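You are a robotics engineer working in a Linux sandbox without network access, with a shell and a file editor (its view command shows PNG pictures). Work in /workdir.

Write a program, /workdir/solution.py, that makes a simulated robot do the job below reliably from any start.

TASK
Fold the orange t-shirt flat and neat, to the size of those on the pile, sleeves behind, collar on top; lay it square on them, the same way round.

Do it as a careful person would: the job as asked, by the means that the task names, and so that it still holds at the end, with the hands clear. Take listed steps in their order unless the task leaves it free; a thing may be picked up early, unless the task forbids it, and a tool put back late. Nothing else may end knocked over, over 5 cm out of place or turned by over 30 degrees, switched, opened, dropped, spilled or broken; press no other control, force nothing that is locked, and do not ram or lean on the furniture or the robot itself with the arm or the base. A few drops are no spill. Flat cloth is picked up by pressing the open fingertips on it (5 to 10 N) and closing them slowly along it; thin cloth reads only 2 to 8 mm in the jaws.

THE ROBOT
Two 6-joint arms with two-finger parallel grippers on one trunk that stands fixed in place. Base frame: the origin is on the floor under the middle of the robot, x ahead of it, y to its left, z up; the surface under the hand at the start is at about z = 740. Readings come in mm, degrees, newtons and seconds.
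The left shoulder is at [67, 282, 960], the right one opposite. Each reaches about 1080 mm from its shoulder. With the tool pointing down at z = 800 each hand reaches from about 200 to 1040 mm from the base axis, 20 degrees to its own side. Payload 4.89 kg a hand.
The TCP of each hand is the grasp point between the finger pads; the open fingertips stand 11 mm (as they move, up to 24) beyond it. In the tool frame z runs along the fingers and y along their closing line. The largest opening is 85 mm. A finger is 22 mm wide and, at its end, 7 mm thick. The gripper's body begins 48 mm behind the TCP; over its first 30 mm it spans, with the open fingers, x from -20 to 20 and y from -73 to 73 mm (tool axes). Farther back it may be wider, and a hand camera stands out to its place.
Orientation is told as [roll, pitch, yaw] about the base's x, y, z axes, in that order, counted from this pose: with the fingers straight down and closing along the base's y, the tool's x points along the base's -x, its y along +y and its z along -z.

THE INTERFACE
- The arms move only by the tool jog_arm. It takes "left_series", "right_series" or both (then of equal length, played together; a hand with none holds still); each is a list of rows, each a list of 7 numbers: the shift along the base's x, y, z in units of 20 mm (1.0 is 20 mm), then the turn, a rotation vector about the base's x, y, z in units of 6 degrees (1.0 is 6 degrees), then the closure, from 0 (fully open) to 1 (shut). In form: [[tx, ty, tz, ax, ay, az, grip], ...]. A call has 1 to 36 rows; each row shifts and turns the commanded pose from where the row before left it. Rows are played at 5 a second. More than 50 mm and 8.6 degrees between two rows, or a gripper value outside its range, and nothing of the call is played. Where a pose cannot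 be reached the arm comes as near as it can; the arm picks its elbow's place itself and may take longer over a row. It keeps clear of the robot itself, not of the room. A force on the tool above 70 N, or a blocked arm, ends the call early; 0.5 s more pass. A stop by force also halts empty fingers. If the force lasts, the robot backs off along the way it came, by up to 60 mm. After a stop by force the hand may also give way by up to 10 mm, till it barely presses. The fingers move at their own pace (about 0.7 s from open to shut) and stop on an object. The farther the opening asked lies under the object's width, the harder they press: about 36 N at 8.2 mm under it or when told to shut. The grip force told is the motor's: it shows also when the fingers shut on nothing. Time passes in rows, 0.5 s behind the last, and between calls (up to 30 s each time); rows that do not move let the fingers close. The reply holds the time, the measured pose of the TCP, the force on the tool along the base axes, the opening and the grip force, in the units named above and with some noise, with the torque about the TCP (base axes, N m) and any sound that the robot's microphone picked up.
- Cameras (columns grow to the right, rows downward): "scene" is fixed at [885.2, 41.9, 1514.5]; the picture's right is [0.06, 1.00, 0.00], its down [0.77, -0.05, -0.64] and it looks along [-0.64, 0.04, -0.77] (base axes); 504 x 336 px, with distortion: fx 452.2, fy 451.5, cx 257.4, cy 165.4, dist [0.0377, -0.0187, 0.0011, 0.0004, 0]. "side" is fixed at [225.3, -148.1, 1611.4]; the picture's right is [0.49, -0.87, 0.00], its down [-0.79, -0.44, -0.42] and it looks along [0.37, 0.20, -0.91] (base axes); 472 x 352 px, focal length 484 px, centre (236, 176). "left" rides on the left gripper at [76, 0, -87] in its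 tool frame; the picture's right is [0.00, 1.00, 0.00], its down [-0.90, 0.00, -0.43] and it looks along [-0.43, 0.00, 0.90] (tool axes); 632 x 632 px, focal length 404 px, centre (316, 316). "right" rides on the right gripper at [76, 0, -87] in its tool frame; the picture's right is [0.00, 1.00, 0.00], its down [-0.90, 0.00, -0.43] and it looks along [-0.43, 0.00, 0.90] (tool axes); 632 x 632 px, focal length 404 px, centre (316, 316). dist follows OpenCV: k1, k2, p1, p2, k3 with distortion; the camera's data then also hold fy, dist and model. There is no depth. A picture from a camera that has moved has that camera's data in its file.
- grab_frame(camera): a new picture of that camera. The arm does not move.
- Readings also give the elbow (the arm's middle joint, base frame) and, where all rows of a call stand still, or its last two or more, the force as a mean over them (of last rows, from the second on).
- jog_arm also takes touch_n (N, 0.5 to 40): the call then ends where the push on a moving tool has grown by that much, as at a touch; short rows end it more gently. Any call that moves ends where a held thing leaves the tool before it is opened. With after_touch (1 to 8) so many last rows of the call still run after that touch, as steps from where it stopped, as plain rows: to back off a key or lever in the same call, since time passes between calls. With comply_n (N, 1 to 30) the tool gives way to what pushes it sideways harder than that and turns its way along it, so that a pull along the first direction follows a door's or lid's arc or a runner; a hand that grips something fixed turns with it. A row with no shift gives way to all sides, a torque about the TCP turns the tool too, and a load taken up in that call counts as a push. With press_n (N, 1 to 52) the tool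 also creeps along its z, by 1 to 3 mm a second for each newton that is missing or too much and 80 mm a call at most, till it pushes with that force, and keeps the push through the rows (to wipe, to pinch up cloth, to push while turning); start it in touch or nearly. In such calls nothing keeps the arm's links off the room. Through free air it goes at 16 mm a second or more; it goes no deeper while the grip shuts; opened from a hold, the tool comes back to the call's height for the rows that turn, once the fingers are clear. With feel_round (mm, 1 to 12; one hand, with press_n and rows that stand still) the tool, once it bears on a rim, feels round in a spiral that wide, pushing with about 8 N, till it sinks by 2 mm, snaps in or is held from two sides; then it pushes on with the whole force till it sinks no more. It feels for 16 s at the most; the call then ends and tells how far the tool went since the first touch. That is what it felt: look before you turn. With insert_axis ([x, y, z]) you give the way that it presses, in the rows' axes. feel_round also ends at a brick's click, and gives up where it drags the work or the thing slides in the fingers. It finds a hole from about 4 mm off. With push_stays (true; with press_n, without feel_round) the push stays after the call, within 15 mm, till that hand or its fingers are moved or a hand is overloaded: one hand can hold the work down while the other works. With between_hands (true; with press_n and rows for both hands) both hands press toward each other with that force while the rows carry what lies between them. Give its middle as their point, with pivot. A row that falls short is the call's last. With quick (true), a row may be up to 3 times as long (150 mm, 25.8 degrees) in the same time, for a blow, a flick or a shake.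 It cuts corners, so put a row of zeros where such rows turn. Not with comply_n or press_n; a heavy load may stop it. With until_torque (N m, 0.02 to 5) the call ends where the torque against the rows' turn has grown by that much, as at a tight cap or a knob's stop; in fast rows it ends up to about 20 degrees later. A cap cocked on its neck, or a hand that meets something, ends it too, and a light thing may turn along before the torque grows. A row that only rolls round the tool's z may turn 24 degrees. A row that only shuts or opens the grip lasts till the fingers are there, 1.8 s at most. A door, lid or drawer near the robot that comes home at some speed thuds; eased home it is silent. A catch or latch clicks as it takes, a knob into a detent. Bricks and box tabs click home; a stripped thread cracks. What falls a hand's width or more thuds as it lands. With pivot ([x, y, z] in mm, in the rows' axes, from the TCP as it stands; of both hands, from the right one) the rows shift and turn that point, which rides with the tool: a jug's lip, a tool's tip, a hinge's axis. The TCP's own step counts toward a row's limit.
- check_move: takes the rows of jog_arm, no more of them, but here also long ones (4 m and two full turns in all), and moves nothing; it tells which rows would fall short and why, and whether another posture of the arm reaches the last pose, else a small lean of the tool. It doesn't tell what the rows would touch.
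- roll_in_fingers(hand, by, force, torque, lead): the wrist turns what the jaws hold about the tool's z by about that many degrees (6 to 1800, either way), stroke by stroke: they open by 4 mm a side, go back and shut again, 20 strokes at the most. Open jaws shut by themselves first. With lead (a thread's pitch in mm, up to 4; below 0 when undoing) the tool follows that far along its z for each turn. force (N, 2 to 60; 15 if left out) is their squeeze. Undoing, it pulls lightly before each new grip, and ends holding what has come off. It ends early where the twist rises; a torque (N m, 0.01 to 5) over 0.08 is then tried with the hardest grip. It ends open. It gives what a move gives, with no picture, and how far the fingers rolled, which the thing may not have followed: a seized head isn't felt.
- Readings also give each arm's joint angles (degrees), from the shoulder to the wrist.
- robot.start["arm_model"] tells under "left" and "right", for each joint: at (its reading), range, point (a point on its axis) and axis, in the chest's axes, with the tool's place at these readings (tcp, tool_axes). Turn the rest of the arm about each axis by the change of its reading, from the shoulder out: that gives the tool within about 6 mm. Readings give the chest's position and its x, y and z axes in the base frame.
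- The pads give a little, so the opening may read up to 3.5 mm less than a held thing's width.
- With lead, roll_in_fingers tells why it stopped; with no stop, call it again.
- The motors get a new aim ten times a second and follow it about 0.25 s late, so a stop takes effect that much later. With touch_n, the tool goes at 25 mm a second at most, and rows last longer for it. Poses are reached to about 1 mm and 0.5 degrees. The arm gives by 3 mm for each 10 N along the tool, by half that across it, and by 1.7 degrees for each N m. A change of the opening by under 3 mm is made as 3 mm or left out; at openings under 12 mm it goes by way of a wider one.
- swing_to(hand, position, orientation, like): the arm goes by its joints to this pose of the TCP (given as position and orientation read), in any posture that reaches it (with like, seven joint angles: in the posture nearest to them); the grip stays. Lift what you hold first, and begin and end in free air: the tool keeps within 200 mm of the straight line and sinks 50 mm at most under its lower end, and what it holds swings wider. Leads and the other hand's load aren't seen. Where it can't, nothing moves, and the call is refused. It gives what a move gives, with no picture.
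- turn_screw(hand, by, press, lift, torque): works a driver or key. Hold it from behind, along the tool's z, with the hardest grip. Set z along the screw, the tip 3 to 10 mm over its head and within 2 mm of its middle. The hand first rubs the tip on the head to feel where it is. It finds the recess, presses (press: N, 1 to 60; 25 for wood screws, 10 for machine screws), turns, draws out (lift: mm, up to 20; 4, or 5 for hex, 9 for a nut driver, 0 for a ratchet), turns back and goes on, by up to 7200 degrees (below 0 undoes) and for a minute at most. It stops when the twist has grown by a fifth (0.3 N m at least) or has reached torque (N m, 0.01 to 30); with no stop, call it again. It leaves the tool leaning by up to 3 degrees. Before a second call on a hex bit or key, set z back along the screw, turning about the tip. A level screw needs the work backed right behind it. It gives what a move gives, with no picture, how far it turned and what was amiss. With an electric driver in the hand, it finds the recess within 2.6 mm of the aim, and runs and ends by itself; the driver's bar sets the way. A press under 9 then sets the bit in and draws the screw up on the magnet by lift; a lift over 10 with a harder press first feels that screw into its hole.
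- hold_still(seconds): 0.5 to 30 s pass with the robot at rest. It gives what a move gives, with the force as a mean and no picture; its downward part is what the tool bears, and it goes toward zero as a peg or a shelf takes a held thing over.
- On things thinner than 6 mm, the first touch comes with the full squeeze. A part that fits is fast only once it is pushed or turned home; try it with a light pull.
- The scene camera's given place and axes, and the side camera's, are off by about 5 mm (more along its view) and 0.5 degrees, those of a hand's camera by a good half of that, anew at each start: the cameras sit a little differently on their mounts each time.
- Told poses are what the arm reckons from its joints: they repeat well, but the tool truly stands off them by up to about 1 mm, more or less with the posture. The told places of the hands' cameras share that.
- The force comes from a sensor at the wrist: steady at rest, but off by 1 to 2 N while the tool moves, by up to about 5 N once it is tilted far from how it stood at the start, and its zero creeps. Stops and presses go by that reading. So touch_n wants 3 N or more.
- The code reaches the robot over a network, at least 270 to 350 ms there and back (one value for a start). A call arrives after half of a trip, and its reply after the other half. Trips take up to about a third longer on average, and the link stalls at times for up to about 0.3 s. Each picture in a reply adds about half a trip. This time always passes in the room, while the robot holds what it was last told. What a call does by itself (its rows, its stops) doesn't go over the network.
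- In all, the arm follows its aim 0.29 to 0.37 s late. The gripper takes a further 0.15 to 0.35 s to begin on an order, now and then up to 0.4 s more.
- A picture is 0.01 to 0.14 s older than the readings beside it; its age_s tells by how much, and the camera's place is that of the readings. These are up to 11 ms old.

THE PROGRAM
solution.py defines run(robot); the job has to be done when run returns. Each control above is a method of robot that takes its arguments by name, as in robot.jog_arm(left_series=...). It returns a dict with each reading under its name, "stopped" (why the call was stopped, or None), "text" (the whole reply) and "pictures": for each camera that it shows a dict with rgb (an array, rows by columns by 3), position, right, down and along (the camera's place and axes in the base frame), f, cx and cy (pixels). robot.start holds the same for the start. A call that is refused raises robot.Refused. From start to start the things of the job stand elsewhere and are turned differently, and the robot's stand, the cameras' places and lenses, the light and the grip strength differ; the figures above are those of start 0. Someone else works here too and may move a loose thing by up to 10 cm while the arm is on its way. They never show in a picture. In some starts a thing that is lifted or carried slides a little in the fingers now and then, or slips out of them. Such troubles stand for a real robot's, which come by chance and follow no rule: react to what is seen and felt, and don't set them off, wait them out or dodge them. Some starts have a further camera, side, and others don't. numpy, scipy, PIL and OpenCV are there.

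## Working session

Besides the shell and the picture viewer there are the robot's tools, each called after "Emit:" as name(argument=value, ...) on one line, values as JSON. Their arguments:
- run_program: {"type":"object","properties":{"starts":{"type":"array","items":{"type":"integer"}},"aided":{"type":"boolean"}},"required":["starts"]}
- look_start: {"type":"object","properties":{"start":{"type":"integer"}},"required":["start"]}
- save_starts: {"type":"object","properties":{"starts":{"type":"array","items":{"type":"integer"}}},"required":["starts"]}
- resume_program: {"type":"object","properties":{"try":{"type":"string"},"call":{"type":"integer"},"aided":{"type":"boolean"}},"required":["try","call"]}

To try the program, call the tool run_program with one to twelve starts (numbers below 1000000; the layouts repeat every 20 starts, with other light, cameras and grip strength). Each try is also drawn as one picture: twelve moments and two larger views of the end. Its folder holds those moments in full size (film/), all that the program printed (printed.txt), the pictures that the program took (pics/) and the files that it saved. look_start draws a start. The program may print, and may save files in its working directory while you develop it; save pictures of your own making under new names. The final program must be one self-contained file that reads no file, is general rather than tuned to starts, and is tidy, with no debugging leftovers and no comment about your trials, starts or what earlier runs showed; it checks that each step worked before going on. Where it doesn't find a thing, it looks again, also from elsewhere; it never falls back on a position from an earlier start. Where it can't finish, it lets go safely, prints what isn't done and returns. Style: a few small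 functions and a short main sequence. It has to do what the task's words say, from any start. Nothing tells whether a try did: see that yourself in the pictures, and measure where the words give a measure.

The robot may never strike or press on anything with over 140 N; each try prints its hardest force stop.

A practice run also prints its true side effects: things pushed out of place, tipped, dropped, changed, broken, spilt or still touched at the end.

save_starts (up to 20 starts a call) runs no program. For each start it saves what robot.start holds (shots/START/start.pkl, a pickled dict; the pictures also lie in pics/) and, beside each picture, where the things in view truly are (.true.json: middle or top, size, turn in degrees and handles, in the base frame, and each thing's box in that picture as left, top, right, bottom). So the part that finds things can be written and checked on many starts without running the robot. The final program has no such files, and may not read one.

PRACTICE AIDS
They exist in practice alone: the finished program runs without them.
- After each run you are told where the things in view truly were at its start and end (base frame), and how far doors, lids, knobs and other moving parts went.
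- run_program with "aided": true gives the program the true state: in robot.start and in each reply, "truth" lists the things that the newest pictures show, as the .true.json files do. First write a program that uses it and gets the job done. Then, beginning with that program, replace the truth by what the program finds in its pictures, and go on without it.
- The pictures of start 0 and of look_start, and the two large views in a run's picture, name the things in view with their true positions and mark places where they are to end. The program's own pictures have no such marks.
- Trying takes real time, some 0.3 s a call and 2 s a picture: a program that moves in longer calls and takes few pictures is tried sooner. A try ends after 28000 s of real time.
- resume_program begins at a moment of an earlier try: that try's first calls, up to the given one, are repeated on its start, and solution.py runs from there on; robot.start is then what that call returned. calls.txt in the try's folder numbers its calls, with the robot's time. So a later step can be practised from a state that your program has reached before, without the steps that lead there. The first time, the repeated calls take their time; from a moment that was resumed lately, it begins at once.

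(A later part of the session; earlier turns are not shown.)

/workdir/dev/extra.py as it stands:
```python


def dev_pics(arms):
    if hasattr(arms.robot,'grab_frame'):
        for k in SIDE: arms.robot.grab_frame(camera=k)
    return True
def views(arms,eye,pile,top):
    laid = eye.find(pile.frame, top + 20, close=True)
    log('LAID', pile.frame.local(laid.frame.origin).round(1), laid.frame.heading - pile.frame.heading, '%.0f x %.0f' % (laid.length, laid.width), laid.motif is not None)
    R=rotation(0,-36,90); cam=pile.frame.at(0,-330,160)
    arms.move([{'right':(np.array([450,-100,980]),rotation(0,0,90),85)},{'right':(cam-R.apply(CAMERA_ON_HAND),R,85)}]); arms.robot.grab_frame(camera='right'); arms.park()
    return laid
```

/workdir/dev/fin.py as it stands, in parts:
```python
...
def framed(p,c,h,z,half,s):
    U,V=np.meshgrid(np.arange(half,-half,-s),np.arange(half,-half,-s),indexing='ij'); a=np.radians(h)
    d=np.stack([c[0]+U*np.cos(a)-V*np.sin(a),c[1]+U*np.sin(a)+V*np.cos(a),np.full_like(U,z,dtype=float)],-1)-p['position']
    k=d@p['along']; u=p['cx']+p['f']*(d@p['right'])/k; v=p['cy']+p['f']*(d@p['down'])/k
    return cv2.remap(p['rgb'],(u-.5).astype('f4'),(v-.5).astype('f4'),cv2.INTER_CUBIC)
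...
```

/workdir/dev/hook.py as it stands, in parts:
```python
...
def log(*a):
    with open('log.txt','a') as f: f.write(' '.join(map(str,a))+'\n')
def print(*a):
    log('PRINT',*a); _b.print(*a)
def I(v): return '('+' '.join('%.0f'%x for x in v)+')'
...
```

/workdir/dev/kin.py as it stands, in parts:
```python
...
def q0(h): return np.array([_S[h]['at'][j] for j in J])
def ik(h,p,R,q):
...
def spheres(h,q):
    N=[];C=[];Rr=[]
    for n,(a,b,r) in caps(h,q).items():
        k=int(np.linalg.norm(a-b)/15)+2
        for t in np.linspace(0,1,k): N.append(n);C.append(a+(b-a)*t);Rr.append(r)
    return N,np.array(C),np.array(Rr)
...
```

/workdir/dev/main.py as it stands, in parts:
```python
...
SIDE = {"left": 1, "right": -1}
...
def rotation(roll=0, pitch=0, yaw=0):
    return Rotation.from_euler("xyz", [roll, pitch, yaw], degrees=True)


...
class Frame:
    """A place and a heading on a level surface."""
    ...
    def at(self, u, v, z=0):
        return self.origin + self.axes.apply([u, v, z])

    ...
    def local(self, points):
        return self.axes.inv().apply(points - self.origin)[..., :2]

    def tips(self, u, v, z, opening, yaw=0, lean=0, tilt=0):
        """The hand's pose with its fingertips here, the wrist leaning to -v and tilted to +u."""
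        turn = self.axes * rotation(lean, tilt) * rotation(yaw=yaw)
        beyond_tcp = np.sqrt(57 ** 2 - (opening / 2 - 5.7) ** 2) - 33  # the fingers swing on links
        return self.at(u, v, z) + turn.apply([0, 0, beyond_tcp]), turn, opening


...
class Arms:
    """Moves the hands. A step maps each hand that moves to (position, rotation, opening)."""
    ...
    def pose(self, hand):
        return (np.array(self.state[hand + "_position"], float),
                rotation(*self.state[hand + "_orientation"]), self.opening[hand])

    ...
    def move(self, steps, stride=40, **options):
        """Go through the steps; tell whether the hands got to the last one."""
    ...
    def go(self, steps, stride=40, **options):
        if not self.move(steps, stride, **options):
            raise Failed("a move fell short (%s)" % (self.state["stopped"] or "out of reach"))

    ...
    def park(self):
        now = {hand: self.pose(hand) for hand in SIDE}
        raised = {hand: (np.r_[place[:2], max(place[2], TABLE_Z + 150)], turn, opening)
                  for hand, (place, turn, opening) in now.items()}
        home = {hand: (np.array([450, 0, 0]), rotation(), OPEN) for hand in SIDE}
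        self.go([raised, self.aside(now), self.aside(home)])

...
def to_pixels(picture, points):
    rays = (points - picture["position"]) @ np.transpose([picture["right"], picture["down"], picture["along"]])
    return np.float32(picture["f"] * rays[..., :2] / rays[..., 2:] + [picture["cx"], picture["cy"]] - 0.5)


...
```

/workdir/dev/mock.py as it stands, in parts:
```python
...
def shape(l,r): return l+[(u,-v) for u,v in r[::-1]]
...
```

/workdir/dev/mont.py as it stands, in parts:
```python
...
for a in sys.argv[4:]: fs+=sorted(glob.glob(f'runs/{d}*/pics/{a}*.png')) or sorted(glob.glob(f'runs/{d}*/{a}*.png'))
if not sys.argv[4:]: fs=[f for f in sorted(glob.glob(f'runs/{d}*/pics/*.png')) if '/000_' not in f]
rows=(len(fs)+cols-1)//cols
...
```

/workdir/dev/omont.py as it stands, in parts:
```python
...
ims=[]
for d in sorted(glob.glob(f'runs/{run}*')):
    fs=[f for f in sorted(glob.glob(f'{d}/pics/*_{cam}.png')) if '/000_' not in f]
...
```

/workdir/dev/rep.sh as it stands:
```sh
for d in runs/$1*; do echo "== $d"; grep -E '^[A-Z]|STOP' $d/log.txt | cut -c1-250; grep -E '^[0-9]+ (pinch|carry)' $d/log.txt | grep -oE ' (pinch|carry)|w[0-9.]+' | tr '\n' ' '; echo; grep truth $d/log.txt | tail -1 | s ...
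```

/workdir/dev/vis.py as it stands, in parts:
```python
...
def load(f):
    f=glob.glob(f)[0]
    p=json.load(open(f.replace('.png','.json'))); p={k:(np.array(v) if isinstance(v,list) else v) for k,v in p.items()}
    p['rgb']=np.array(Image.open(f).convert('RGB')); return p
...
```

```bash
cd /workdir; bash dev/rep.sh 016 | cut -c1-260; python3 dev/fin.py 016 3
```

```text
== runs/016_start21
PILE [408.5 486.4 740. ] -1.3 239 x 214 top 774.0 mount [2.8 0.7 1.1]
SIDE right (546 224 740) 2.5 499 x 381 want 387
EXCESS 146.89262105663352
EXCESS 10.148916427683616
EXCESS -3.3486005696772736
SIDE left (558 -30 740) 0.75 496 x 212 want 214
CROSS (688 -26 740) 1.0 248 x 213 want 248
PACK (684 -28 740) 1.0 247 x 213
PACK (671 -23 740) 121.25 246 x 211
96 pinch/flip_onto t=314.0 r=734 l (693 93 766) (8 0 -149) F(0 0 2) w49.0 g0 | r (557 11 767) (-8 -5 32) F(-0 1 3) w46.9 g1 STOP stopped in row 10 (left hand): the held thing left the tool; the commanded pose is now the measured one
PRINT Not done: a move fell short (stopped in row 10 (left hand): the held thing left the tool; the commanded pose is now the measured one)
 pinch w4.4 w4.4  pinch w4.4 w4.4  carry w4.8 w4.4  pinch w5.4 w4.8  pinch w5.4 w4.8  carry w4.8 w4.4  pinch w7.1 w6.8  pinch w7.1 w6.8  carry w7.1 w6.5  pinch w49.0 w46.9 
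 c (676 -31 750) top 776.0 own (643 102 742) (572 60 746) (705 15 749) (622 -50 746) neck (621 70 742)
== runs/016_start22
PILE [428.2 420.2 740. ] 2.0 239 x 215 top 775.0 mount [6.  1.3 7.6]
SIDE right (496 122 740) 3.25 502 x 384 want 388
EXCESS -5.533597769197627
SIDE left (503 13 740) -2.5 497 x 217 want 215
CROSS (636 7 740) -1.75 248 x 217 want 248
PACK (632 4 740) -1.75 248 x 216
PACK (618 8 740) 118.5 248 x 217
LAID [10.4 -0.7] -0.25 254 x 219 True
 pinch w2.9 w4.9  pinch w2.9 w4.9  carry w2.9 w4.9  pinch w4.9 w2.9  pinch w4.9 w2.9  carry w4.3 w2.9  pinch w7.9 w7.6  pinch w7.9 w7.6  carry w7.2 w7.6  pinch w9.5 w9.5  pinch w9.5 w9.5  carry w9.2 w9.2  carry w8.5 w8.5 
 c (422 422 792) top 817.0 own (553 465 803) (557 371 797) (430 458 787) (405 378 798) neck (522 430 787)
== runs/016_start24
PILE [388.8 402.5 740. ] 11.1 240 x 216 top 774.0 mount [-2.7 -8.2 -2.5]
SIDE right (496 122 740) 3.0 503 x 388 want 389
EXCESS -1.8575624390080065
SIDE left (504 29 740) 1.25 500 x 216 want 216
CROSS (639 31 740) 1.0 253 x 217 want 250
PACK (633 32 740) 1.25 248 x 215
PACK (619 41 740) 121.75 247 x 215
LAID [ 6.  -2.6] -2.25 251 x 219 True
 pinch w3.2 w6.4  pinch w3.2 w6.4  carry w3.2 w3.7  pinch w5.5 w2.8  pinch w5.5 w2.8  carry w3.2 w2.8  pinch w6.4 w7.6  pinch w6.4 w7.6  carry w6.4 w7.6  pinch w8.7 w8.1  pinch w8.7 w8.1  carry w8.5 w7.1  carry w7.1 w7.1 
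 c (379 399 792) top 818.0 own (505 463 797) (519 375 801) (375 444 787) (373 348 795) neck (483 415 787)
== runs/016_start25
PILE [407.9 360.1 740. ] -2.9 240 x 215 top 774.0 mount [1.1 1.1 1.6]
SIDE right (547 124 740) 2.5 500 x 384 want 389
EXCESS 45.2544557727814
EXCESS 1.3602287814603642
SIDE left (552 -17 740) 0.75 498 x 213 want 215
CROSS (688 -15 740) 1.25 252 x 214 want 249
PACK (685 -15 740) 1.25 249 x 211
PACK (673 -10 740) 120.38069752801323 248 x 213
LAID [5.9 0.5] -0.25 253 x 214 True
 pinch w3.9 w4.3  pinch w3.9 w4.3  carry w3.9 w3.9  pinch w5.1 w2.7  pinch w5.1 w2.7  carry w3.1 w2.7  pinch w6.2 w7.0  pinch w6.2 w7.0  carry w5.9 w6.6  pinch w9.4 w9.0  pinch w9.4 w9.0  carry w8.6 w8.2  carry w7.4 w8.2 
 c (398 361 792) top 816.0 own (524 393 806) (537 309 799) (418 403 791) (385 315 796) neck (501 361 787)
== runs/016_start33
PILE [365.5 471.2 740. ] 1.6 239 x 215 top 773.0 mount [ 1.5  0.4 -3.3]
SIDE right (496 173 740) 2.75 499 x 381 want 387
EXCESS 45.87877879144696
EXCESS 3.1526668265945545
SIDE left (503 46 740) 2.5 497 x 221 want 215
CROSS (637 52 740) 4.25 247 x 220 want 249
PACK (634 51 740) 4.25 246 x 219
PACK (622 57 740) 125.0 246 x 218
LAID [ 0.2 -2.3] -0.25 254 x 217 True
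 pinch w3.0 w3.3  pinch w3.0 w3.3  carry w3.0 w3.3  pinch w2.2 w2.2  pinch w2.2 w2.2  carry w1.9 w2.2  pinch w6.7 w7.8  pinch w6.7 w7.8  carry w6.7 w7.0  pinch w8.9 w8.9  pinch w8.9 w8.9  carry w8.1 w8.5  carry w7.8 w7.8 
 c (347 467 792) top 815.0 own (477 512 797) (492 419 792) (355 509 791) (330 415 795) neck (448 477 787)
== runs/016_start37
PILE [360.1 411.7 740. ] -1.8 240 x 215 top 772.0 mount [-3.1  0.1  1.7]
SIDE right (497 124 740) 3.0 499 x 384 want 388
EXCESS -3.8051038241461583
SIDE left (502 38 740) 2.5 498 x 220 want 215
CROSS (634 46 740) 2.5 249 x 220 want 249
PACK (631 47 740) 2.75 245 x 218
PACK (621 55 740) 121.74538876641645 243 x 218
89 let_go/flip_onto t=271.8 r=753 l (237 483 1002) (-16 15 -97) F(0 0 0) w25.5 g0 | r (231 328 1025) (16 -15 84) F(-1 0 0) w25.5 g0 STOP stopped in row 4 (left hand): the arm was blocked (arm near the other arm); the commanded pose is now the measure
PRINT Not done: a move fell short (stopped in row 4 (left hand): the arm was blocked (arm near the other arm); the commanded pose is now the measured one)
 pinch w2.7 w3.3  pinch w2.7 w3.3  carry w2.7 w3.3  pinch w3.3 w2.4  pinch w3.3 w2.4  carry w3.3 w2.4  pinch w5.7 w6.9  pinch w5.7 w6.9  carry w5.7 w6.9  pinch w8.4 w8.4  pinch w8.4 w8.4  carry w8.1 w8.1  carry w7.5 w7.5  carry w7.5 w7.5 
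 c (627 45 784) top 873.0 own (633 116 840) (545 69 837) (654 90 785) (571 33 776) neck (602 98 848)
016_start21 size 225 x 200 edges beyond pile: fold -9 collar -10 right -8 left -7
016_start22 size 258 x 222 edges beyond pile: fold -4 collar 17 right 4 left 4
016_start24 size 261 x 223 edges beyond pile: fold 2 collar 15 right 3 left 6
016_start25 size 254 x 217 edges beyond pile: fold -1 collar 11 right -1 left 3
016_start33 size 256 x 223 edges beyond pile: fold 5 collar 7 right 6 left 2
016_start37 size 225 x 201 edges beyond pile: fold -9 collar -10 right -7 left -7
```

View /workdir/pics/m.png

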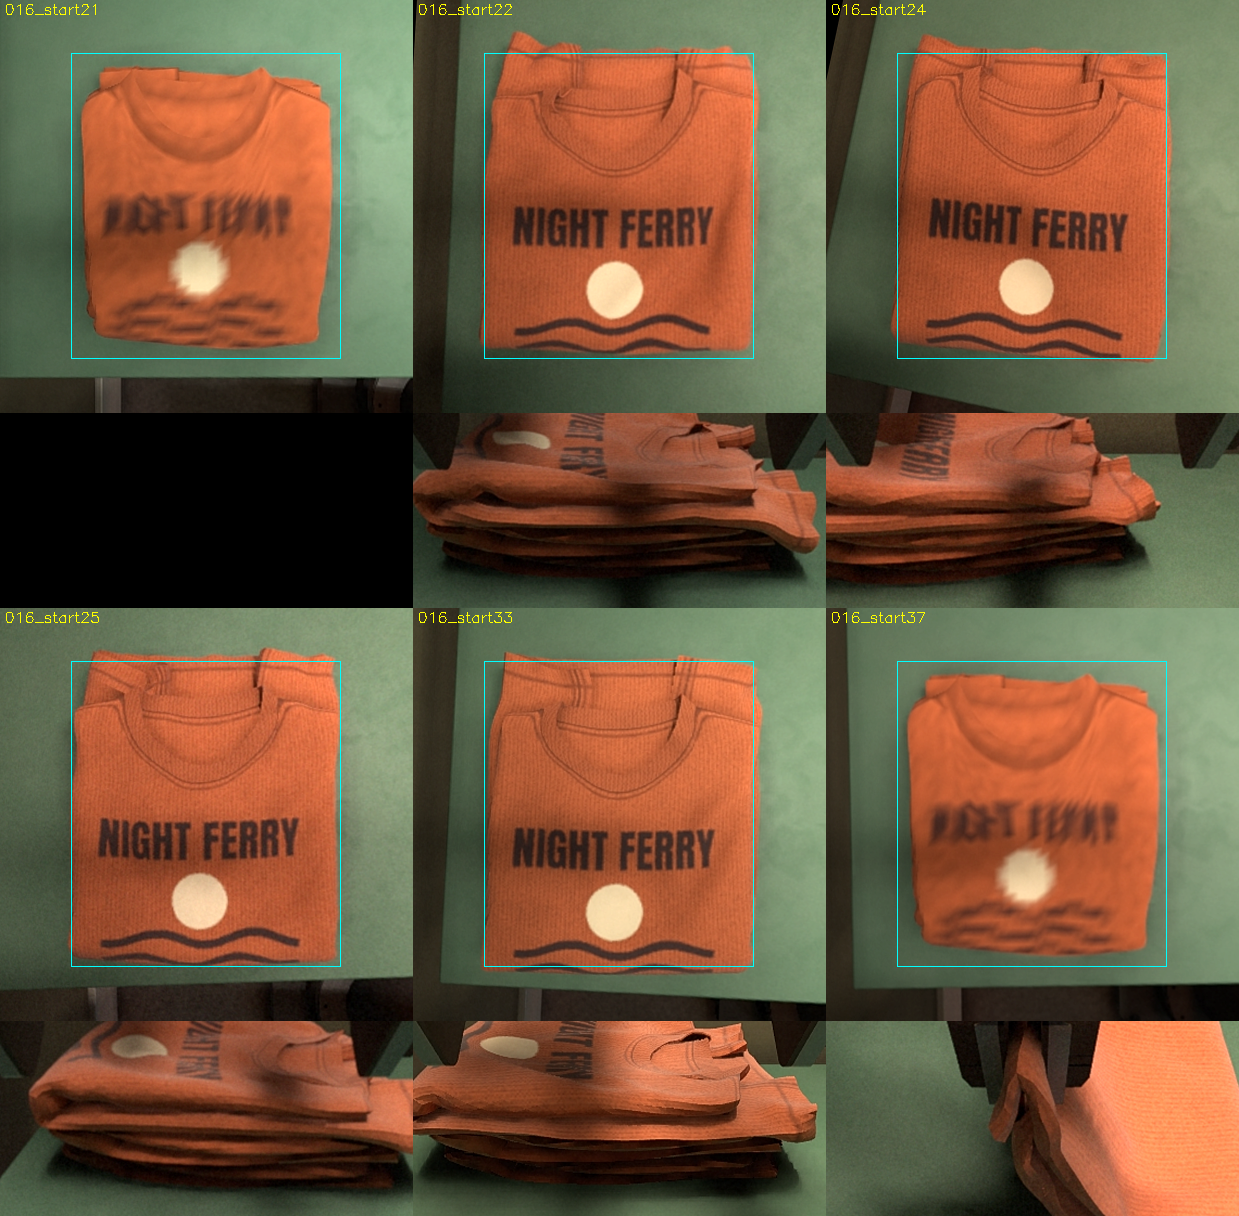

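```bash
cd /workdir && tail -14 runs/016_start37/log.txt | cut -c1-260; tail -4 runs/016_start37/calls.txt | cut -c1-400; grep -E 'carry|let_go' runs/016_start33/log.txt | tail -4| cut -c1-200;  tail -5 runs/016_start21/log.txt | cut -c1-260; grep -nE 'flip_onto|PACK|CROSS|SIDE' runs/016_start22/log.txt | cut -c1-100
```

```text
PACK (621 55 740) 121.74538876641645 243 x 218
78 look/find t=240.3 r=542 l (359 353 1101) (-0 11 -90) F(0 0 0) w85.2 g0 
79 look/find pic left truth c (626 45 750) top 771.0 own (593 178 742) (513 130 745) (655 86 749) (574 26 748) neck (572 146 742)
80 park/look t=245.2 r=546 l (451 260 990) (0 0 0) F(0 0 -0) w85.2 g0 | r (450 -261 990) (-0 0 0) F(-0 0 0) w85.2 g0 
81 approach/pinch t=252.3 r=552 l (638 174 769) (7 0 -148) F(0 0 0) w60.0 g1 | r (504 91 768) (-7 -5 32) F(0 0 1) w60.3 g0 
82 pinch/flip_onto t=259.9 r=621 l (652 156 770) (18 0 -148) F(1 1 9) w8.4 g43 | r (518 73 770) (-18 -5 33) F(1 0 9) w8.4 g43 
83 pinch/flip_onto t=261.2 r=638 l (652 156 770) (18 0 -148) F(0 1 10) w8.4 g42 | r (518 73 770) (-18 -5 33) F(1 0 9) w8.4 g42 
84 carry/flip_onto t=262.7 r=659 l (666 130 863) (9 -0 -148) F(-0 -0 -1) w8.1 g42 | r (532 46 863) (-9 -5 33) F(0 -0 -0) w8.1 g43 
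85 dev_pics/flip_onto pic left truth c (627 45 784) top 873.0 own (633 116 840) (545 69 837) (654 90 785) (571 33 776) neck (602 98 848)
86 dev_pics/flip_onto pic right truth c (627 45 784) top 873.0 own (633 116 840) (545 69 837) (654 90 785) (571 33 776) neck (602 98 848)
87 carry/flip_onto t=269.3 r=728 l (238 483 992) (-16 15 -97) F(-0 -1 1) w7.5 g40 | r (231 329 1014) (16 -15 83) F(-1 0 -1) w7.5 g41 
88 carry/flip_onto t=270.4 r=738 l (238 483 992) (-16 15 -97) F(-1 -1 1) w7.5 g40 | r (231 329 1014) (16 -15 83) F(-1 0 -1) w7.5 g42 
89 let_go/flip_onto t=271.8 r=753 l (237 483 1002) (-16 15 -97) F(0 0 0) w25.5 g0 | r (231 328 1025) (16 -15 84) F(-1 0 0) w25.5 g0 STOP stopped in row 4 (left hand): the arm was blocked (arm near the other arm); the commanded pose is now the measured one
PRINT Not done: a move fell short (stopped in row 4 (left hand): the arm was blocked (arm near the other arm); the commanded pose is now the measured one)
86 263.4 s grab_frame
87 269.3 s jog_arm
88 270.4 s jog_arm
89 271.8 s jog_arm
94 carry/flip_onto t=303.1 r=742 l (663 134 865) (9 -0 -145) F(0 -0 -0) w8.1 g37 | r (533 43 865) (-9 -5 36) F(2 1 0) w8.5 g39 
97 carry/flip_onto t=312.0 r=835 l (401 539 828) (-0 16 -88) F(1 0 2) w7.8 g35 | r (406 383 828) (1 -16 91) F(1 1 2) w7.8 g37 
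98 let_go/flip_onto t=315.5 r=857 l (482 541 876) (-0 16 -88) F(0 1 -0) w25.5 g0 | r (486 386 878) (0 -16 91) F(1 1 1) w25.5 g0 
99 park/let_go t=322.5 r=860 l (450 261 990) (0 0 0) F(1 1 0) w85.1 g0 | r (450 -260 990) (0 -0 0) F(1 1 0) w84.7 g0 
93 look/find pic left truth c (676 -31 750) top 776.0 own (643 102 742) (572 60 746) (705 15 749) (622 -50 746) neck (621 70 742)
94 park/look t=304.2 r=698 l (450 260 989) (0 -0 0) F(-1 -0 -1) w85.3 g0 | r (450 -260 990) (-0 0 0) F(0 0 -0) w85.3 g0 
95 approach/pinch t=311.1 r=708 l (691 96 768) (7 -0 -149) F(0 -0 1) w60.5 g0 | r (554 16 768) (-7 -5 32) F(-0 0 1) w60.5 g0 
96 pinch/flip_onto t=314.0 r=734 l (693 93 766) (8 0 -149) F(0 0 2) w49.0 g0 | r (557 11 767) (-8 -5 32) F(-0 1 3) w46.9 g1 STOP stopped in row 10 (left hand): the held thing left the tool; the commanded pose is now the measured one
PRINT Not done: a move fell short (stopped in row 10 (left hand): the held thing left the tool; the commanded pose is now the measured one)
51:SIDE right (496 122 740) 3.25 502 x 384 want 388
62:SIDE left (503 13 740) -2.5 497 x 217 want 215
72:CROSS (636 7 740) -1.75 248 x 217 want 248
76:PACK (632 4 740) -1.75 248 x 216
84:PACK (618 8 740) 118.5 248 x 217
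89:82 pinch/flip_onto t=273.3 r=662 l (652 110 770) (18 0 -152) F(-4 0 7) w9.5 g29 | r (514 35 770) 
90:83 pinch/flip_onto t=274.7 r=677 l (652 110 770) (18 0 -152) F(-4 0 7) w9.5 g29 | r (514 35 770) 
91:84 carry/flip_onto t=276.4 r=697 l (666 82 867) (9 -0 -152) F(-2 0 -1) w9.2 g28 | r (528 4 866) (
92:85 dev_pics/flip_onto pic left truth c (625 -3 786) top 877.0 own (643 73 839) (549 27 847) (650 
93:86 dev_pics/flip_onto pic right truth c (625 -3 786) top 877.0 own (643 73 839) (549 27 847) (650
94:87 carry/flip_onto t=285.2 r=786 l (467 487 828) (-0 16 -88) F(-0 -1 3) w8.5 g25 | r (472 333 828
95:88 let_go/flip_onto t=288.4 r=808 l (547 490 877) (0 16 -88) F(0 -0 -1) w26.5 g0 | r (552 335 877
```

```bash
cd /workdir && ls runs/016_start37/film; python3 - <<'E'
import sys; sys.path.insert(0,'dev')
import kin, numpy as np
exec(open('dev/main.py').read())
def pairs(P):
    S={}
    for h,(p,R) in P.items():
        q=kin.q0(h); p0=np.array([450,260*SIDE[h],990.])
        for t in np.linspace(0,1,12): q,e=kin.ik(h,p0+(np.array(p)-p0)*t,Rotation.from_rotvec(R.as_rotvec()*t),q)
        S[h]=kin.spheres(h,q); print(h,q.round())
    (n1,c1,r1),(n2,c2,r2)=S['left'],S['right']
    D=np.linalg.norm(c1[:,None]-c2[None],axis=2)-r1[:,None]-r2
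    n1=np.array(n1);n2=np.array(n2)
    o=sorted((D[n1==a][:,n2==b].min().round(),a,b) for a in set(n1) for b in set(n2))
    print([(int(d),str(a),str(b)) for d,a,b in o[:7]])
pairs({'left':((238,483,992),rotation(-16,15,-97)),'right':((231,329,1014),rotation(16,-15,83))})
pairs({'left':((238,483,1014),rotation(-16,15,-97)),'right':((231,329,1014),rotation(16,-15,83))})
pairs({'left':((238,535,1014),rotation(-16,15,-93)),'right':((242,380,1014),rotation(16,-15,87))})
E
python3 - <<'E'
from PIL import Image; import glob
fs=sorted(glob.glob('/workdir/runs/016_start37/film/*')); ims=[Image.open(f).convert('RGB') for f in fs[-2:]]
print([i.size for i in ims]); M=Image.new('RGB',(sum(i.width for i in ims),max(i.height for i in ims))); x=0
for i in ims: M.paste(i,(x,0)); x+=i.width
M.thumbnail((1300,700)); M.save('/workdir/pics/m.png')
E
```

```text
00_0s.png
01_24s.png
02_38s.png
03_60s.png
04_84s.png
05_102s.png
06_127s.png
07_144s.png
08_174s.png
09_210s.png
10_236s.png
11_272s.png
left [ -33.  -44.  140.   93.  112. -127.]
right [ 61.  32.  72. 112.  69. -23.]
[(26, 'w1', 'tool'), (26, 'w2', 'tool'), (42, 'w2', 'w2'), (43, 'w1', 'w2'), (51, 'sh', 'fing'), (59, 'tool', 'tool'), (59, 'upper', 'fing')]
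left [ -33.  -44.  137.   90.  112. -127.]
right [ 61.  32.  72. 112.  69. -23.]
[(34, 'w1', 'tool'), (34, 'w2', 'tool'), (41, 'w2', 'w2'), (42, 'w1', 'w2'), (51, 'sh', 'fing'), (59, 'upper', 'fing'), (64, 'tool', 'tool')]
left [ -45.  -42.  137.   96.  112. -136.]
right [ 62.  41.  57. 105.  69. -26.]
[(21, 'w1', 'tool'), (21, 'w2', 'tool'), (29, 'w1', 'w2'), (29, 'w2', 'w2'), (54, 'sh', 'fing'), (60, 'upper', 'fing'), (65, 'tool', 'tool')]
[(640, 400), (640, 400)]
```

View /workdir/pics/m.png

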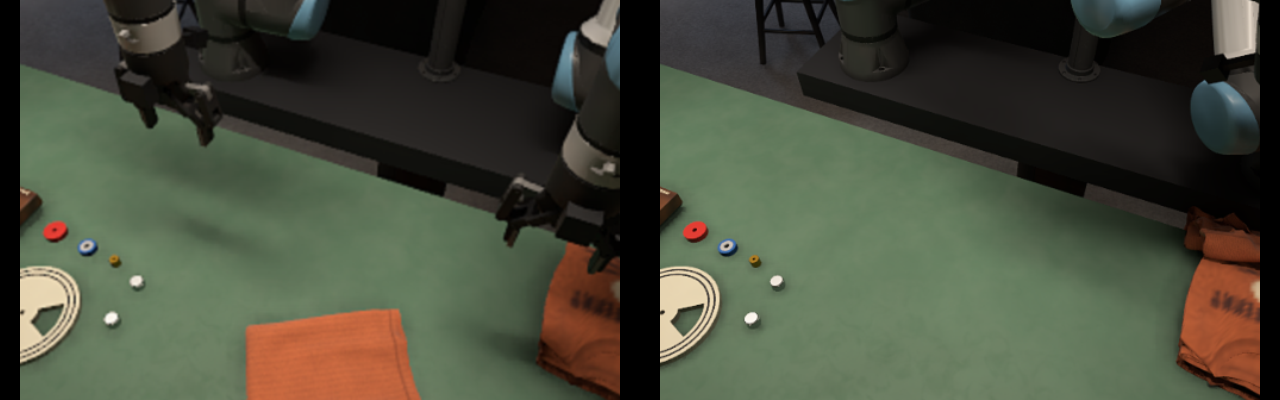

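```bash
cd /workdir && cat > dev/p1.py <<'E'
def run(robot):
    arms=Arms(robot); arms.park()
    def poses(T,u,z,tilt,V=78,ll=16,lr=16):
        return {h:T.tips(u,V*s-4,z,0,-90*s,ll if h=='left' else lr,tilt) for h,s in SIDE.items()}
    for (x,y,hd) in ((360,411,-1.8),(362,366,4),(365,470,2)):
        T=Frame((x,y),hd,773)
        arms.go([poses(T,60,280,15)]*2)
        for tilt in (15,0):
          for z in (250,215,180,150):
            steps=[poses(T,0,z,tilt)]+[poses(T,u,z,tilt) for u in range(-90,-171,-5)]
            rows=arms.rows(steps,300)
            r=robot.check_move(left_series=rows['left'],right_series=rows['right'])
            log('CHK',x,y,tilt,z,len(rows['left'])-17,r['text'][:420])
        for z in (215,180):
            arms.go([poses(T,-60,z,15)])
            ok=arms.move([poses(T,-170,z,15)],stride=6)
            log('REAL',x,y,z,ok,arms.state['text'][:500], [I(T.local(arms.pose(h)[0])) for h in SIDE])
            ok=arms.move([poses(T,-60,z,15)]); log('BACK',ok)
E
cat dev/main.py dev/part2.py dev/extra.py dev/p1.py dev/hook.py > solution.py
```

```text
(no output)
```

Emit:
run_program(starts=[21], aided=true)

```text
start 21: the program ran to its end; ended at 68 s after 46 calls; force stops 0; side effects: none; picture: runs/017_start21/film.png
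truly, at the start (base frame, mm): orange t-shirt middle [564.0, 141.0, 742.0], its own corners (two of the hem, then the upper outer ends) [[314.0, -55.0, 742.0], [295.0, 309.0, 743.0], [676.0, 422.0, 743.0], [705.0, -127.0, 743.0]], the middle of its top edge [788.0, 153.0, 742.0], 100% lying open; player knob middle [640.0, -205.0, 748.0], turned -90.0 degrees; player knob middle [710.0, -200.0, 748.0], turned -90.0 degrees; motor pulley middle [620.0, -265.0, 748.0], turned -90.0 degrees; idler wheel middle [615.0, -327.0, 746.0], turned -90.0 degrees; small platter middle [755.0, -335.0, 746.0], turned -80.0 degrees; folded orange t-shirt middle [408.0, 487.0, 771.0], turned -90.0 degrees; single adapter middle [610.0, -400.0, 746.0], turned -90.0 degrees; folded orange t-shirt middle [417.0, 490.0, 750.0], turned -93.0 degrees
truly, at the end (base frame, mm): orange t-shirt middle [564.0, 141.0, 742.0], its own corners (two of the hem, then the upper outer ends) [[314.0, -55.0, 742.0], [295.0, 309.0, 743.0], [676.0, 422.0, 743.0], [705.0, -127.0, 743.0]], the middle of its top edge [788.0, 153.0, 742.0], 100% lying open; folded orange t-shirt middle [408.0, 487.0, 771.0], turned -90.0 degrees; folded orange t-shirt middle [417.0, 490.0, 750.0], turned -93.0 degrees
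```

```bash
cd /workdir && grep -E '^(CHK)' runs/017*/log.txt | cut -c1-200;  grep -E '^(REAL|BACK|PRINT)|STOP' runs/017*/log.txt | cut -c1-330; grep -E '^REAL' runs/017*/log.txt | grep -oE "\['\(.*"
```

```text
CHK 360 411 15 250 1 right hand would fall short: row 15 (row 15: the arm would meet the other arm; short by 3.0 mm and 0.0 degrees; another posture of the arm reaches the last pose)
CHK 360 411 15 215 1 every row is in reach
CHK 360 411 15 180 1 right hand would fall short: row 10 (row 10: the arm would meet the other arm; short by 4.0 mm and 0.0 degrees; no clear posture reaches the last pose from here; it does with the 
CHK 360 411 15 150 1 every row is in reach
CHK 360 411 0 250 2 left hand would fall short: row 19 (row 19: joint 6 at its end (1 is at the shoulder); short by 4.0 mm and 0.0 degrees; no clear posture reaches the last pose from here; it does wi
CHK 360 411 0 215 2 left hand would fall short: row 19 (row 19: joint 6 at its end (1 is at the shoulder); short by 4.0 mm and 0.0 degrees; no clear posture reaches the last pose from here; it does wi
CHK 360 411 0 180 2 left hand would fall short: row 5, 19 (row 5: the arm would meet the other arm; short by 5.0 mm and 0.0 degrees; no clear posture reaches the last pose from here; it does with the 
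CHK 360 411 0 150 2 left hand would fall short: row 4, 19 (row 4: the arm would meet the other arm; short by 5.0 mm and 0.0 degrees; no clear posture reaches the last pose from here; it does with the 
CHK 362 366 15 250 1 every row is in reach
CHK 362 366 15 215 1 left hand would fall short: row 18 (row 18: the arm would meet the other arm; short by 4.0 mm and 0.0 degrees; another posture of the arm reaches the last pose)
CHK 362 366 15 180 1 every row is in reach
CHK 362 366 15 150 1 right hand would fall short: row 16 (row 16: the arm would meet the other arm; short by 3.0 mm and 0.0 degrees; another posture of the arm reaches the last pose)
CHK 362 366 0 250 2 every row is in reach
CHK 362 366 0 215 2 every row is in reach
CHK 362 366 0 180 2 right hand would fall short: row 14 (row 14: the arm would meet the other arm; short by 4.0 mm and 0.0 degrees; no clear posture reaches the last pose from here; it does with the t
CHK 362 366 0 150 2 right hand would fall short: row 11 (row 11: the arm would meet the other arm; short by 4.0 mm and 0.0 degrees; no clear posture reaches the last pose from here; it does with the t
CHK 365 470 15 250 1 right hand would fall short: row 16 (row 16: the arm would meet the other arm; short by 4.0 mm and 0.0 degrees; another posture of the arm reaches the last pose)
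CHK 365 470 15 215 1 right hand would fall short: row 12 (row 12: the arm would meet the other arm; short by 3.0 mm and 0.0 degrees; another posture of the arm reaches the last pose)
CHK 365 470 15 180 1 every row is in reach
CHK 365 470 15 150 1 left hand would fall short: row 8 (row 8: the arm would meet the other arm; short by 3.0 mm and 0.0 degrees; another posture of the arm reaches the last pose)
CHK 365 470 0 250 2 left hand would fall short: row 11, 12, 13, 14 (row 11: the arm would meet the robot's body; short by 6.0 mm and 0.0 degrees; no clear posture reaches the last pose from here; it d
CHK 365 470 0 215 2 right hand would fall short: row 8 (row 8: the arm would meet the other arm; short by 5.0 mm and 0.0 degrees; another posture of the arm reaches the last pose)
CHK 365 470 0 180 2 every row is in reach
CHK 365 470 0 150 2 left hand would fall short: row 3, 4 (row 3: the arm would meet the other arm; short by 13.0 mm and 0.0 degrees; no clear posture reaches the last pose from here; it does with the 
REAL 360 411 215 False t: 16.8
BACK True
15  t=24.6 r=16 l (244 482 975) (-16 16 -96) F(-1 0 0) w0.0 g21 | r (239 326 975) (16 -16 84) F(0 -2 0) w0.0 g20 STOP stopped in row 13 (left hand): the arm was blocked (arm near the other arm); the commanded pose is now the measured one
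REAL 360 411 180 False t: 24.6
BACK True
REAL 362 366 215 True t: 38.1
BACK True
REAL 362 366 180 True t: 46.0
BACK True
42  t=59.0 r=38 l (235 532 1010) (-16 15 -92) F(-1 -0 0) w0.0 g22 | r (240 377 1010) (16 -15 88) F(-0 -2 1) w0.0 g20 STOP stopped in row 15 (left hand): the arm was blocked (arm near the other arm); the commanded pose is now the measured one
REAL 365 470 215 False t: 59.0
BACK True
45  t=66.8 r=42 l (241 534 975) (-16 16 -92) F(-1 0 0) w0.0 g22 | r (247 378 975) (16 -16 88) F(-1 -3 1) w0.0 g21 STOP stopped in row 14 (left hand): the arm was blocked (arm near the other arm); the commanded pose is now the measured one
REAL 365 470 180 False t: 66.8
BACK True
```

```bash
cd /workdir && cat > dev/k3.py <<'E'
import sys; sys.path.insert(0,'dev')
import kin, numpy as np
exec(open('dev/main.py').read())
def pairs(P,n=3):
    S={}
    for h,(p,R,*_) in P.items():
        q=kin.q0(h); p0=np.array([450,260*SIDE[h],990.])
        for t in np.linspace(0,1,8): q,e=kin.ik(h,p0+(np.array(p)-p0)*t,Rotation.from_rotvec(R.as_rotvec()*t),q)
        S[h]=kin.spheres(h,q)
    (n1,c1,r1),(n2,c2,r2)=S['left'],S['right']
    D=np.linalg.norm(c1[:,None]-c2[None],axis=2)-r1[:,None]-r2
    n1=np.array(n1);n2=np.array(n2)
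    o=sorted((D[n1==a][:,n2==b].min().round(),a,b) for a in set(n1) for b in set(n2))
    return ' '.join('%d:%s/%s'%x for x in o[:n])+' y%d'%(c1[:,1]+r1).max()
def poses(T,u,z,tilt,V=78,ll=16,lr=16):
    return {h:T.tips(u,V*s-4,z,0,-90*s,ll if h=='left' else lr,tilt) for h,s in SIDE.items()}
if __name__=='__main__':
  print(pairs({'left':((244,482,975),rotation(-16,16,-96)),'right':((239,326,975),rotation(16,-16,84))},6))
  print(pairs({'left':((235,532,1010),rotation(-16,15,-92)),'right':((240,377,1010),rotation(16,-15,88))},6))
  print(pairs({'left':((241,534,975),rotation(-16,16,-92)),'right':((247,378,975),rotation(16,-16,88))},6))
  print('ok',pairs(poses(Frame((362,366),4,773),-160,180,15),6))
  for P in ((360,411,-1.8),(365,470,2),(408,487,-1)):
    T=Frame(P,P[2],773)
    for u,z,t,ll,lr in ((-132,200,15,16,16),(-132,200,15,16,26),(-132,200,15,12,26),(-132,200,30,16,26),(120,29,0,16,16),(120,29,0,16,20)):
        print(P,u,z,t,ll,lr,pairs(poses(T,u,z,t,78,ll,lr),4))
E
python3 dev/k3.py; grep -B1 '^REAL' runs/017*/log.txt | grep -v REAL | cut -c1-150
```

```text
29:sh/fing 39:w2/tool 40:w1/tool 41:upper/fing 47:w2/w2 48:w1/w2 y546
22:w1/tool 22:w2/tool 30:w1/w2 30:w2/w2 48:sh/fing 55:upper/fing y600
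25:w1/tool 25:w2/tool 28:sh/fing 34:w1/w2 34:w2/w2 39:upper/fing y600
ok 30:sh/fing 46:upper/fing 58:w2/tool 65:w2/w2 66:tool/tool 67:sh/tool y501
(360, 411, -1.8) -132 200 15 16 16 35:sh/fing 36:w2/tool 37:w1/tool 44:w1/w2 y548
(360, 411, -1.8) -132 200 15 16 26 29:sh/fing 40:upper/fing 61:sh/tool 66:w2/tool y548
(360, 411, -1.8) -132 200 15 12 26 24:sh/fing 33:upper/fing 56:sh/tool 67:upper/tool y557
(360, 411, -1.8) -132 200 30 16 26 57:sh/fing 66:upper/fing 84:w1/tool 84:w2/tool y547
(360, 411, -1.8) 120 29 0 16 16 58:w2/tool 64:w2/w2 66:tool/tool 66:w1/tool y561
(360, 411, -1.8) 120 29 0 16 20 72:w2/tool 75:tool/tool 78:w1/tool 81:w2/w2 y561
(365, 470, 2) -132 200 15 16 16 22:w2/tool 23:w1/tool 31:w1/w2 31:w2/w2 y600
(365, 470, 2) -132 200 15 16 26 28:sh/fing 38:upper/fing 50:w2/tool 53:w1/tool y600
(365, 470, 2) -132 200 15 12 26 24:sh/fing 31:upper/fing 51:sh/tool 53:sh/cam y610
(365, 470, 2) -132 200 30 16 26 58:sh/fing 66:upper/fing 72:w1/tool 72:w2/tool y602
(365, 470, 2) 120 29 0 16 16 53:w2/tool 58:w1/tool 59:w2/w2 64:w1/w2 y608
(365, 470, 2) 120 29 0 16 20 67:w2/tool 70:w1/tool 75:tool/tool 75:w2/w2 y608
(408, 487, -1) -132 200 15 16 16 23:w2/tool 24:w1/tool 32:w1/w2 32:w2/w2 y623
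(408, 487, -1) -132 200 15 16 26 51:w2/tool 54:w1/tool 63:w2/w2 66:sh/fing y623
(408, 487, -1) -132 200 15 12 26 61:sh/fing 63:w2/tool 68:w1/tool 71:upper/fing y632
(408, 487, -1) -132 200 30 16 26 70:w1/tool 70:w2/tool 82:w2/w2 83:w1/w2 y622
(408, 487, -1) 120 29 0 16 16 51:w2/tool 55:w1/tool 58:w2/w2 61:w1/w2 y620
(408, 487, -1) 120 29 0 16 20 64:w2/tool 67:w1/tool 73:w2/w2 75:tool/tool y620
12  t=16.8 r=11 l (236 482 1010) (-16 15 -96) F(-0 0 0) w0.0 g21 | r (228 326 1010) (15 -16 84) F(0 -3 0) w0.0 g20 
--
15  t=24.6 r=16 l (244 482 975) (-16 16 -96) F(-1 0 0) w0.0 g21 | r (239 326 975) (16 -16 84) F(0 -2 0) w0.0 g20 STOP stopped in row 13 (left hand): t
--
27  t=38.1 r=24 l (197 422 1010) (-16 15 -90) F(-1 0 0) w0.0 g21 | r (205 267 1010) (16 -16 90) F(0 -2 1) w0.0 g20 
--
30  t=46.0 r=29 l (201 422 975) (-16 15 -90) F(-0 0 0) w0.0 g22 | r (216 267 974) (16 -15 90) F(1 -2 1) w0.0 g20 
--
42  t=59.0 r=38 l (235 532 1010) (-16 15 -92) F(-1 -0 0) w0.0 g22 | r (240 377 1010) (16 -15 88) F(-0 -2 1) w0.0 g20 STOP stopped in row 15 (left hand
--
45  t=66.8 r=42 l (241 534 975) (-16 16 -92) F(-1 0 0) w0.0 g22 | r (247 378 975) (16 -16 88) F(-1 -3 1) w0.0 g21 STOP stopped in row 14 (left hand): 
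```

```bash
cd /workdir && cat > dev/stage.py <<'E'
"""montage of the picture just before the n-th log line that starts with KEY: run KEY n z halfu halfv scale cols"""
import sys,re; sys.path.insert(0,'dev')
from fin import *
run,key,n,z,hu,hv,s,cols=sys.argv[1],sys.argv[2],int(sys.argv[3]),*map(float,sys.argv[4:8]),int(sys.argv[8]); ims=[]
for d in sorted(glob.glob(f'runs/{run}*')):
    L=open(d+'/log.txt').read().split('\n'); idx=[i for i,l in enumerate(L) if l.startswith(key)]
    try: i=idx[n]
    except IndexError: continue
    k=sum(' pic ' in l for l in L[:i]); fs=[f for f in sorted(glob.glob(d+'/pics/*.png')) if '/000_' not in f]
    x,y,_,h=map(float,re.findall(r'-?[\d.]+',L[i])[:4]); H=max(hu,hv)
    im=framed(load(fs[k-1]),(x,y),h,z,H,s); a,b=int((H-hu)/s),int((H-hv)/s); im=im[a:im.shape[0]-a,b:im.shape[1]-b]
    im=cv2.convertScaleAbs(im,alpha=190/np.percentile(im[...,0],80)); cv2.putText(im,d[5:],(4,14),0,.5,(255,255,0)); ims.append(im)
while len(ims)%cols: ims.append(ims[0]*0)
Image.fromarray(np.vstack([np.hstack(ims[i:i+cols]) for i in range(0,len(ims),cols)])).save(sys.argv[9] if sys.argv[9:] else 'pics/m.png')
E
python3 dev/stage.py 016 SIDE -1 748 270 130 1.2 6 pics/a.png; python3 dev/stage.py 016 PACK 0 752 140 130 1.2 6 pics/b.png;  python3 dev/stage.py 016 PACK -1 752 140 130 1.2 6 pics/c.png; python3 -c "
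from PIL import Image; import numpy as np
Image.fromarray(np.vstack([np.array(Image.open(f'pics/{k}.png')) for k in 'abc'])).save('pics/m.png')"
```

```text
(no output)
```

View /workdir/pics/m.png

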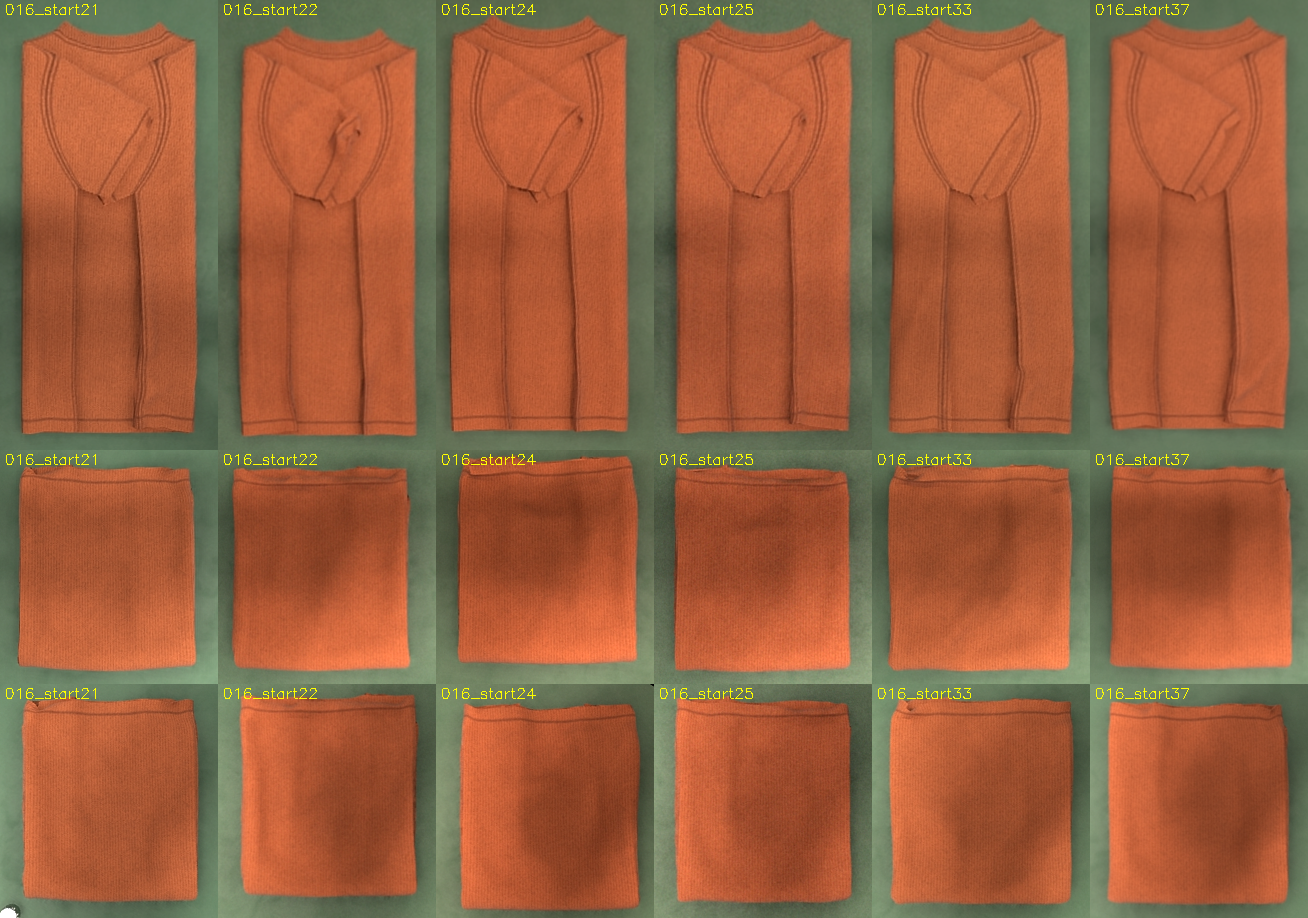

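```bash
cd /workdir && python3 - <<'E'
import sys,re; sys.path.insert(0,'dev')
from vis import *
exec(open('dev/main.py').read())
ims=[]
for d,F,k in (('016_start22',Frame((618,8),118.5),None),('016_start33',Frame((622,57),125),None),('015_start22',Frame((585,38),120),1),('013_start22',Frame((585,38),120),1)):
    R=sorted(f for f in glob.glob(f'runs/{d}/pics/*_right.png') if '/000_' not in f)
    r=R[k or 0]; fs=sorted(glob.glob(f'runs/{d}/pics/*.png')); l=fs[fs.index(r)-1]
    for f in (l,r):
        p=load(f); im=p['rgb'].copy()
        for u in (80,95,110):
            for v in range(-100,101,20):
                c=to_pixels(p,F.at(u,v)); cv2.circle(im,(int(c[0]),int(c[1])),3,(0,255,255),-1)
        cv2.putText(im,f[5:],(4,24),0,.8,(255,255,0),2); ims.append(cv2.resize(im,(316,316),interpolation=cv2.INTER_AREA))
Image.fromarray(np.vstack([np.hstack(ims[i:i+4]) for i in (0,4)])).save('pics/m.png')
E
```

```text
(no output)
```

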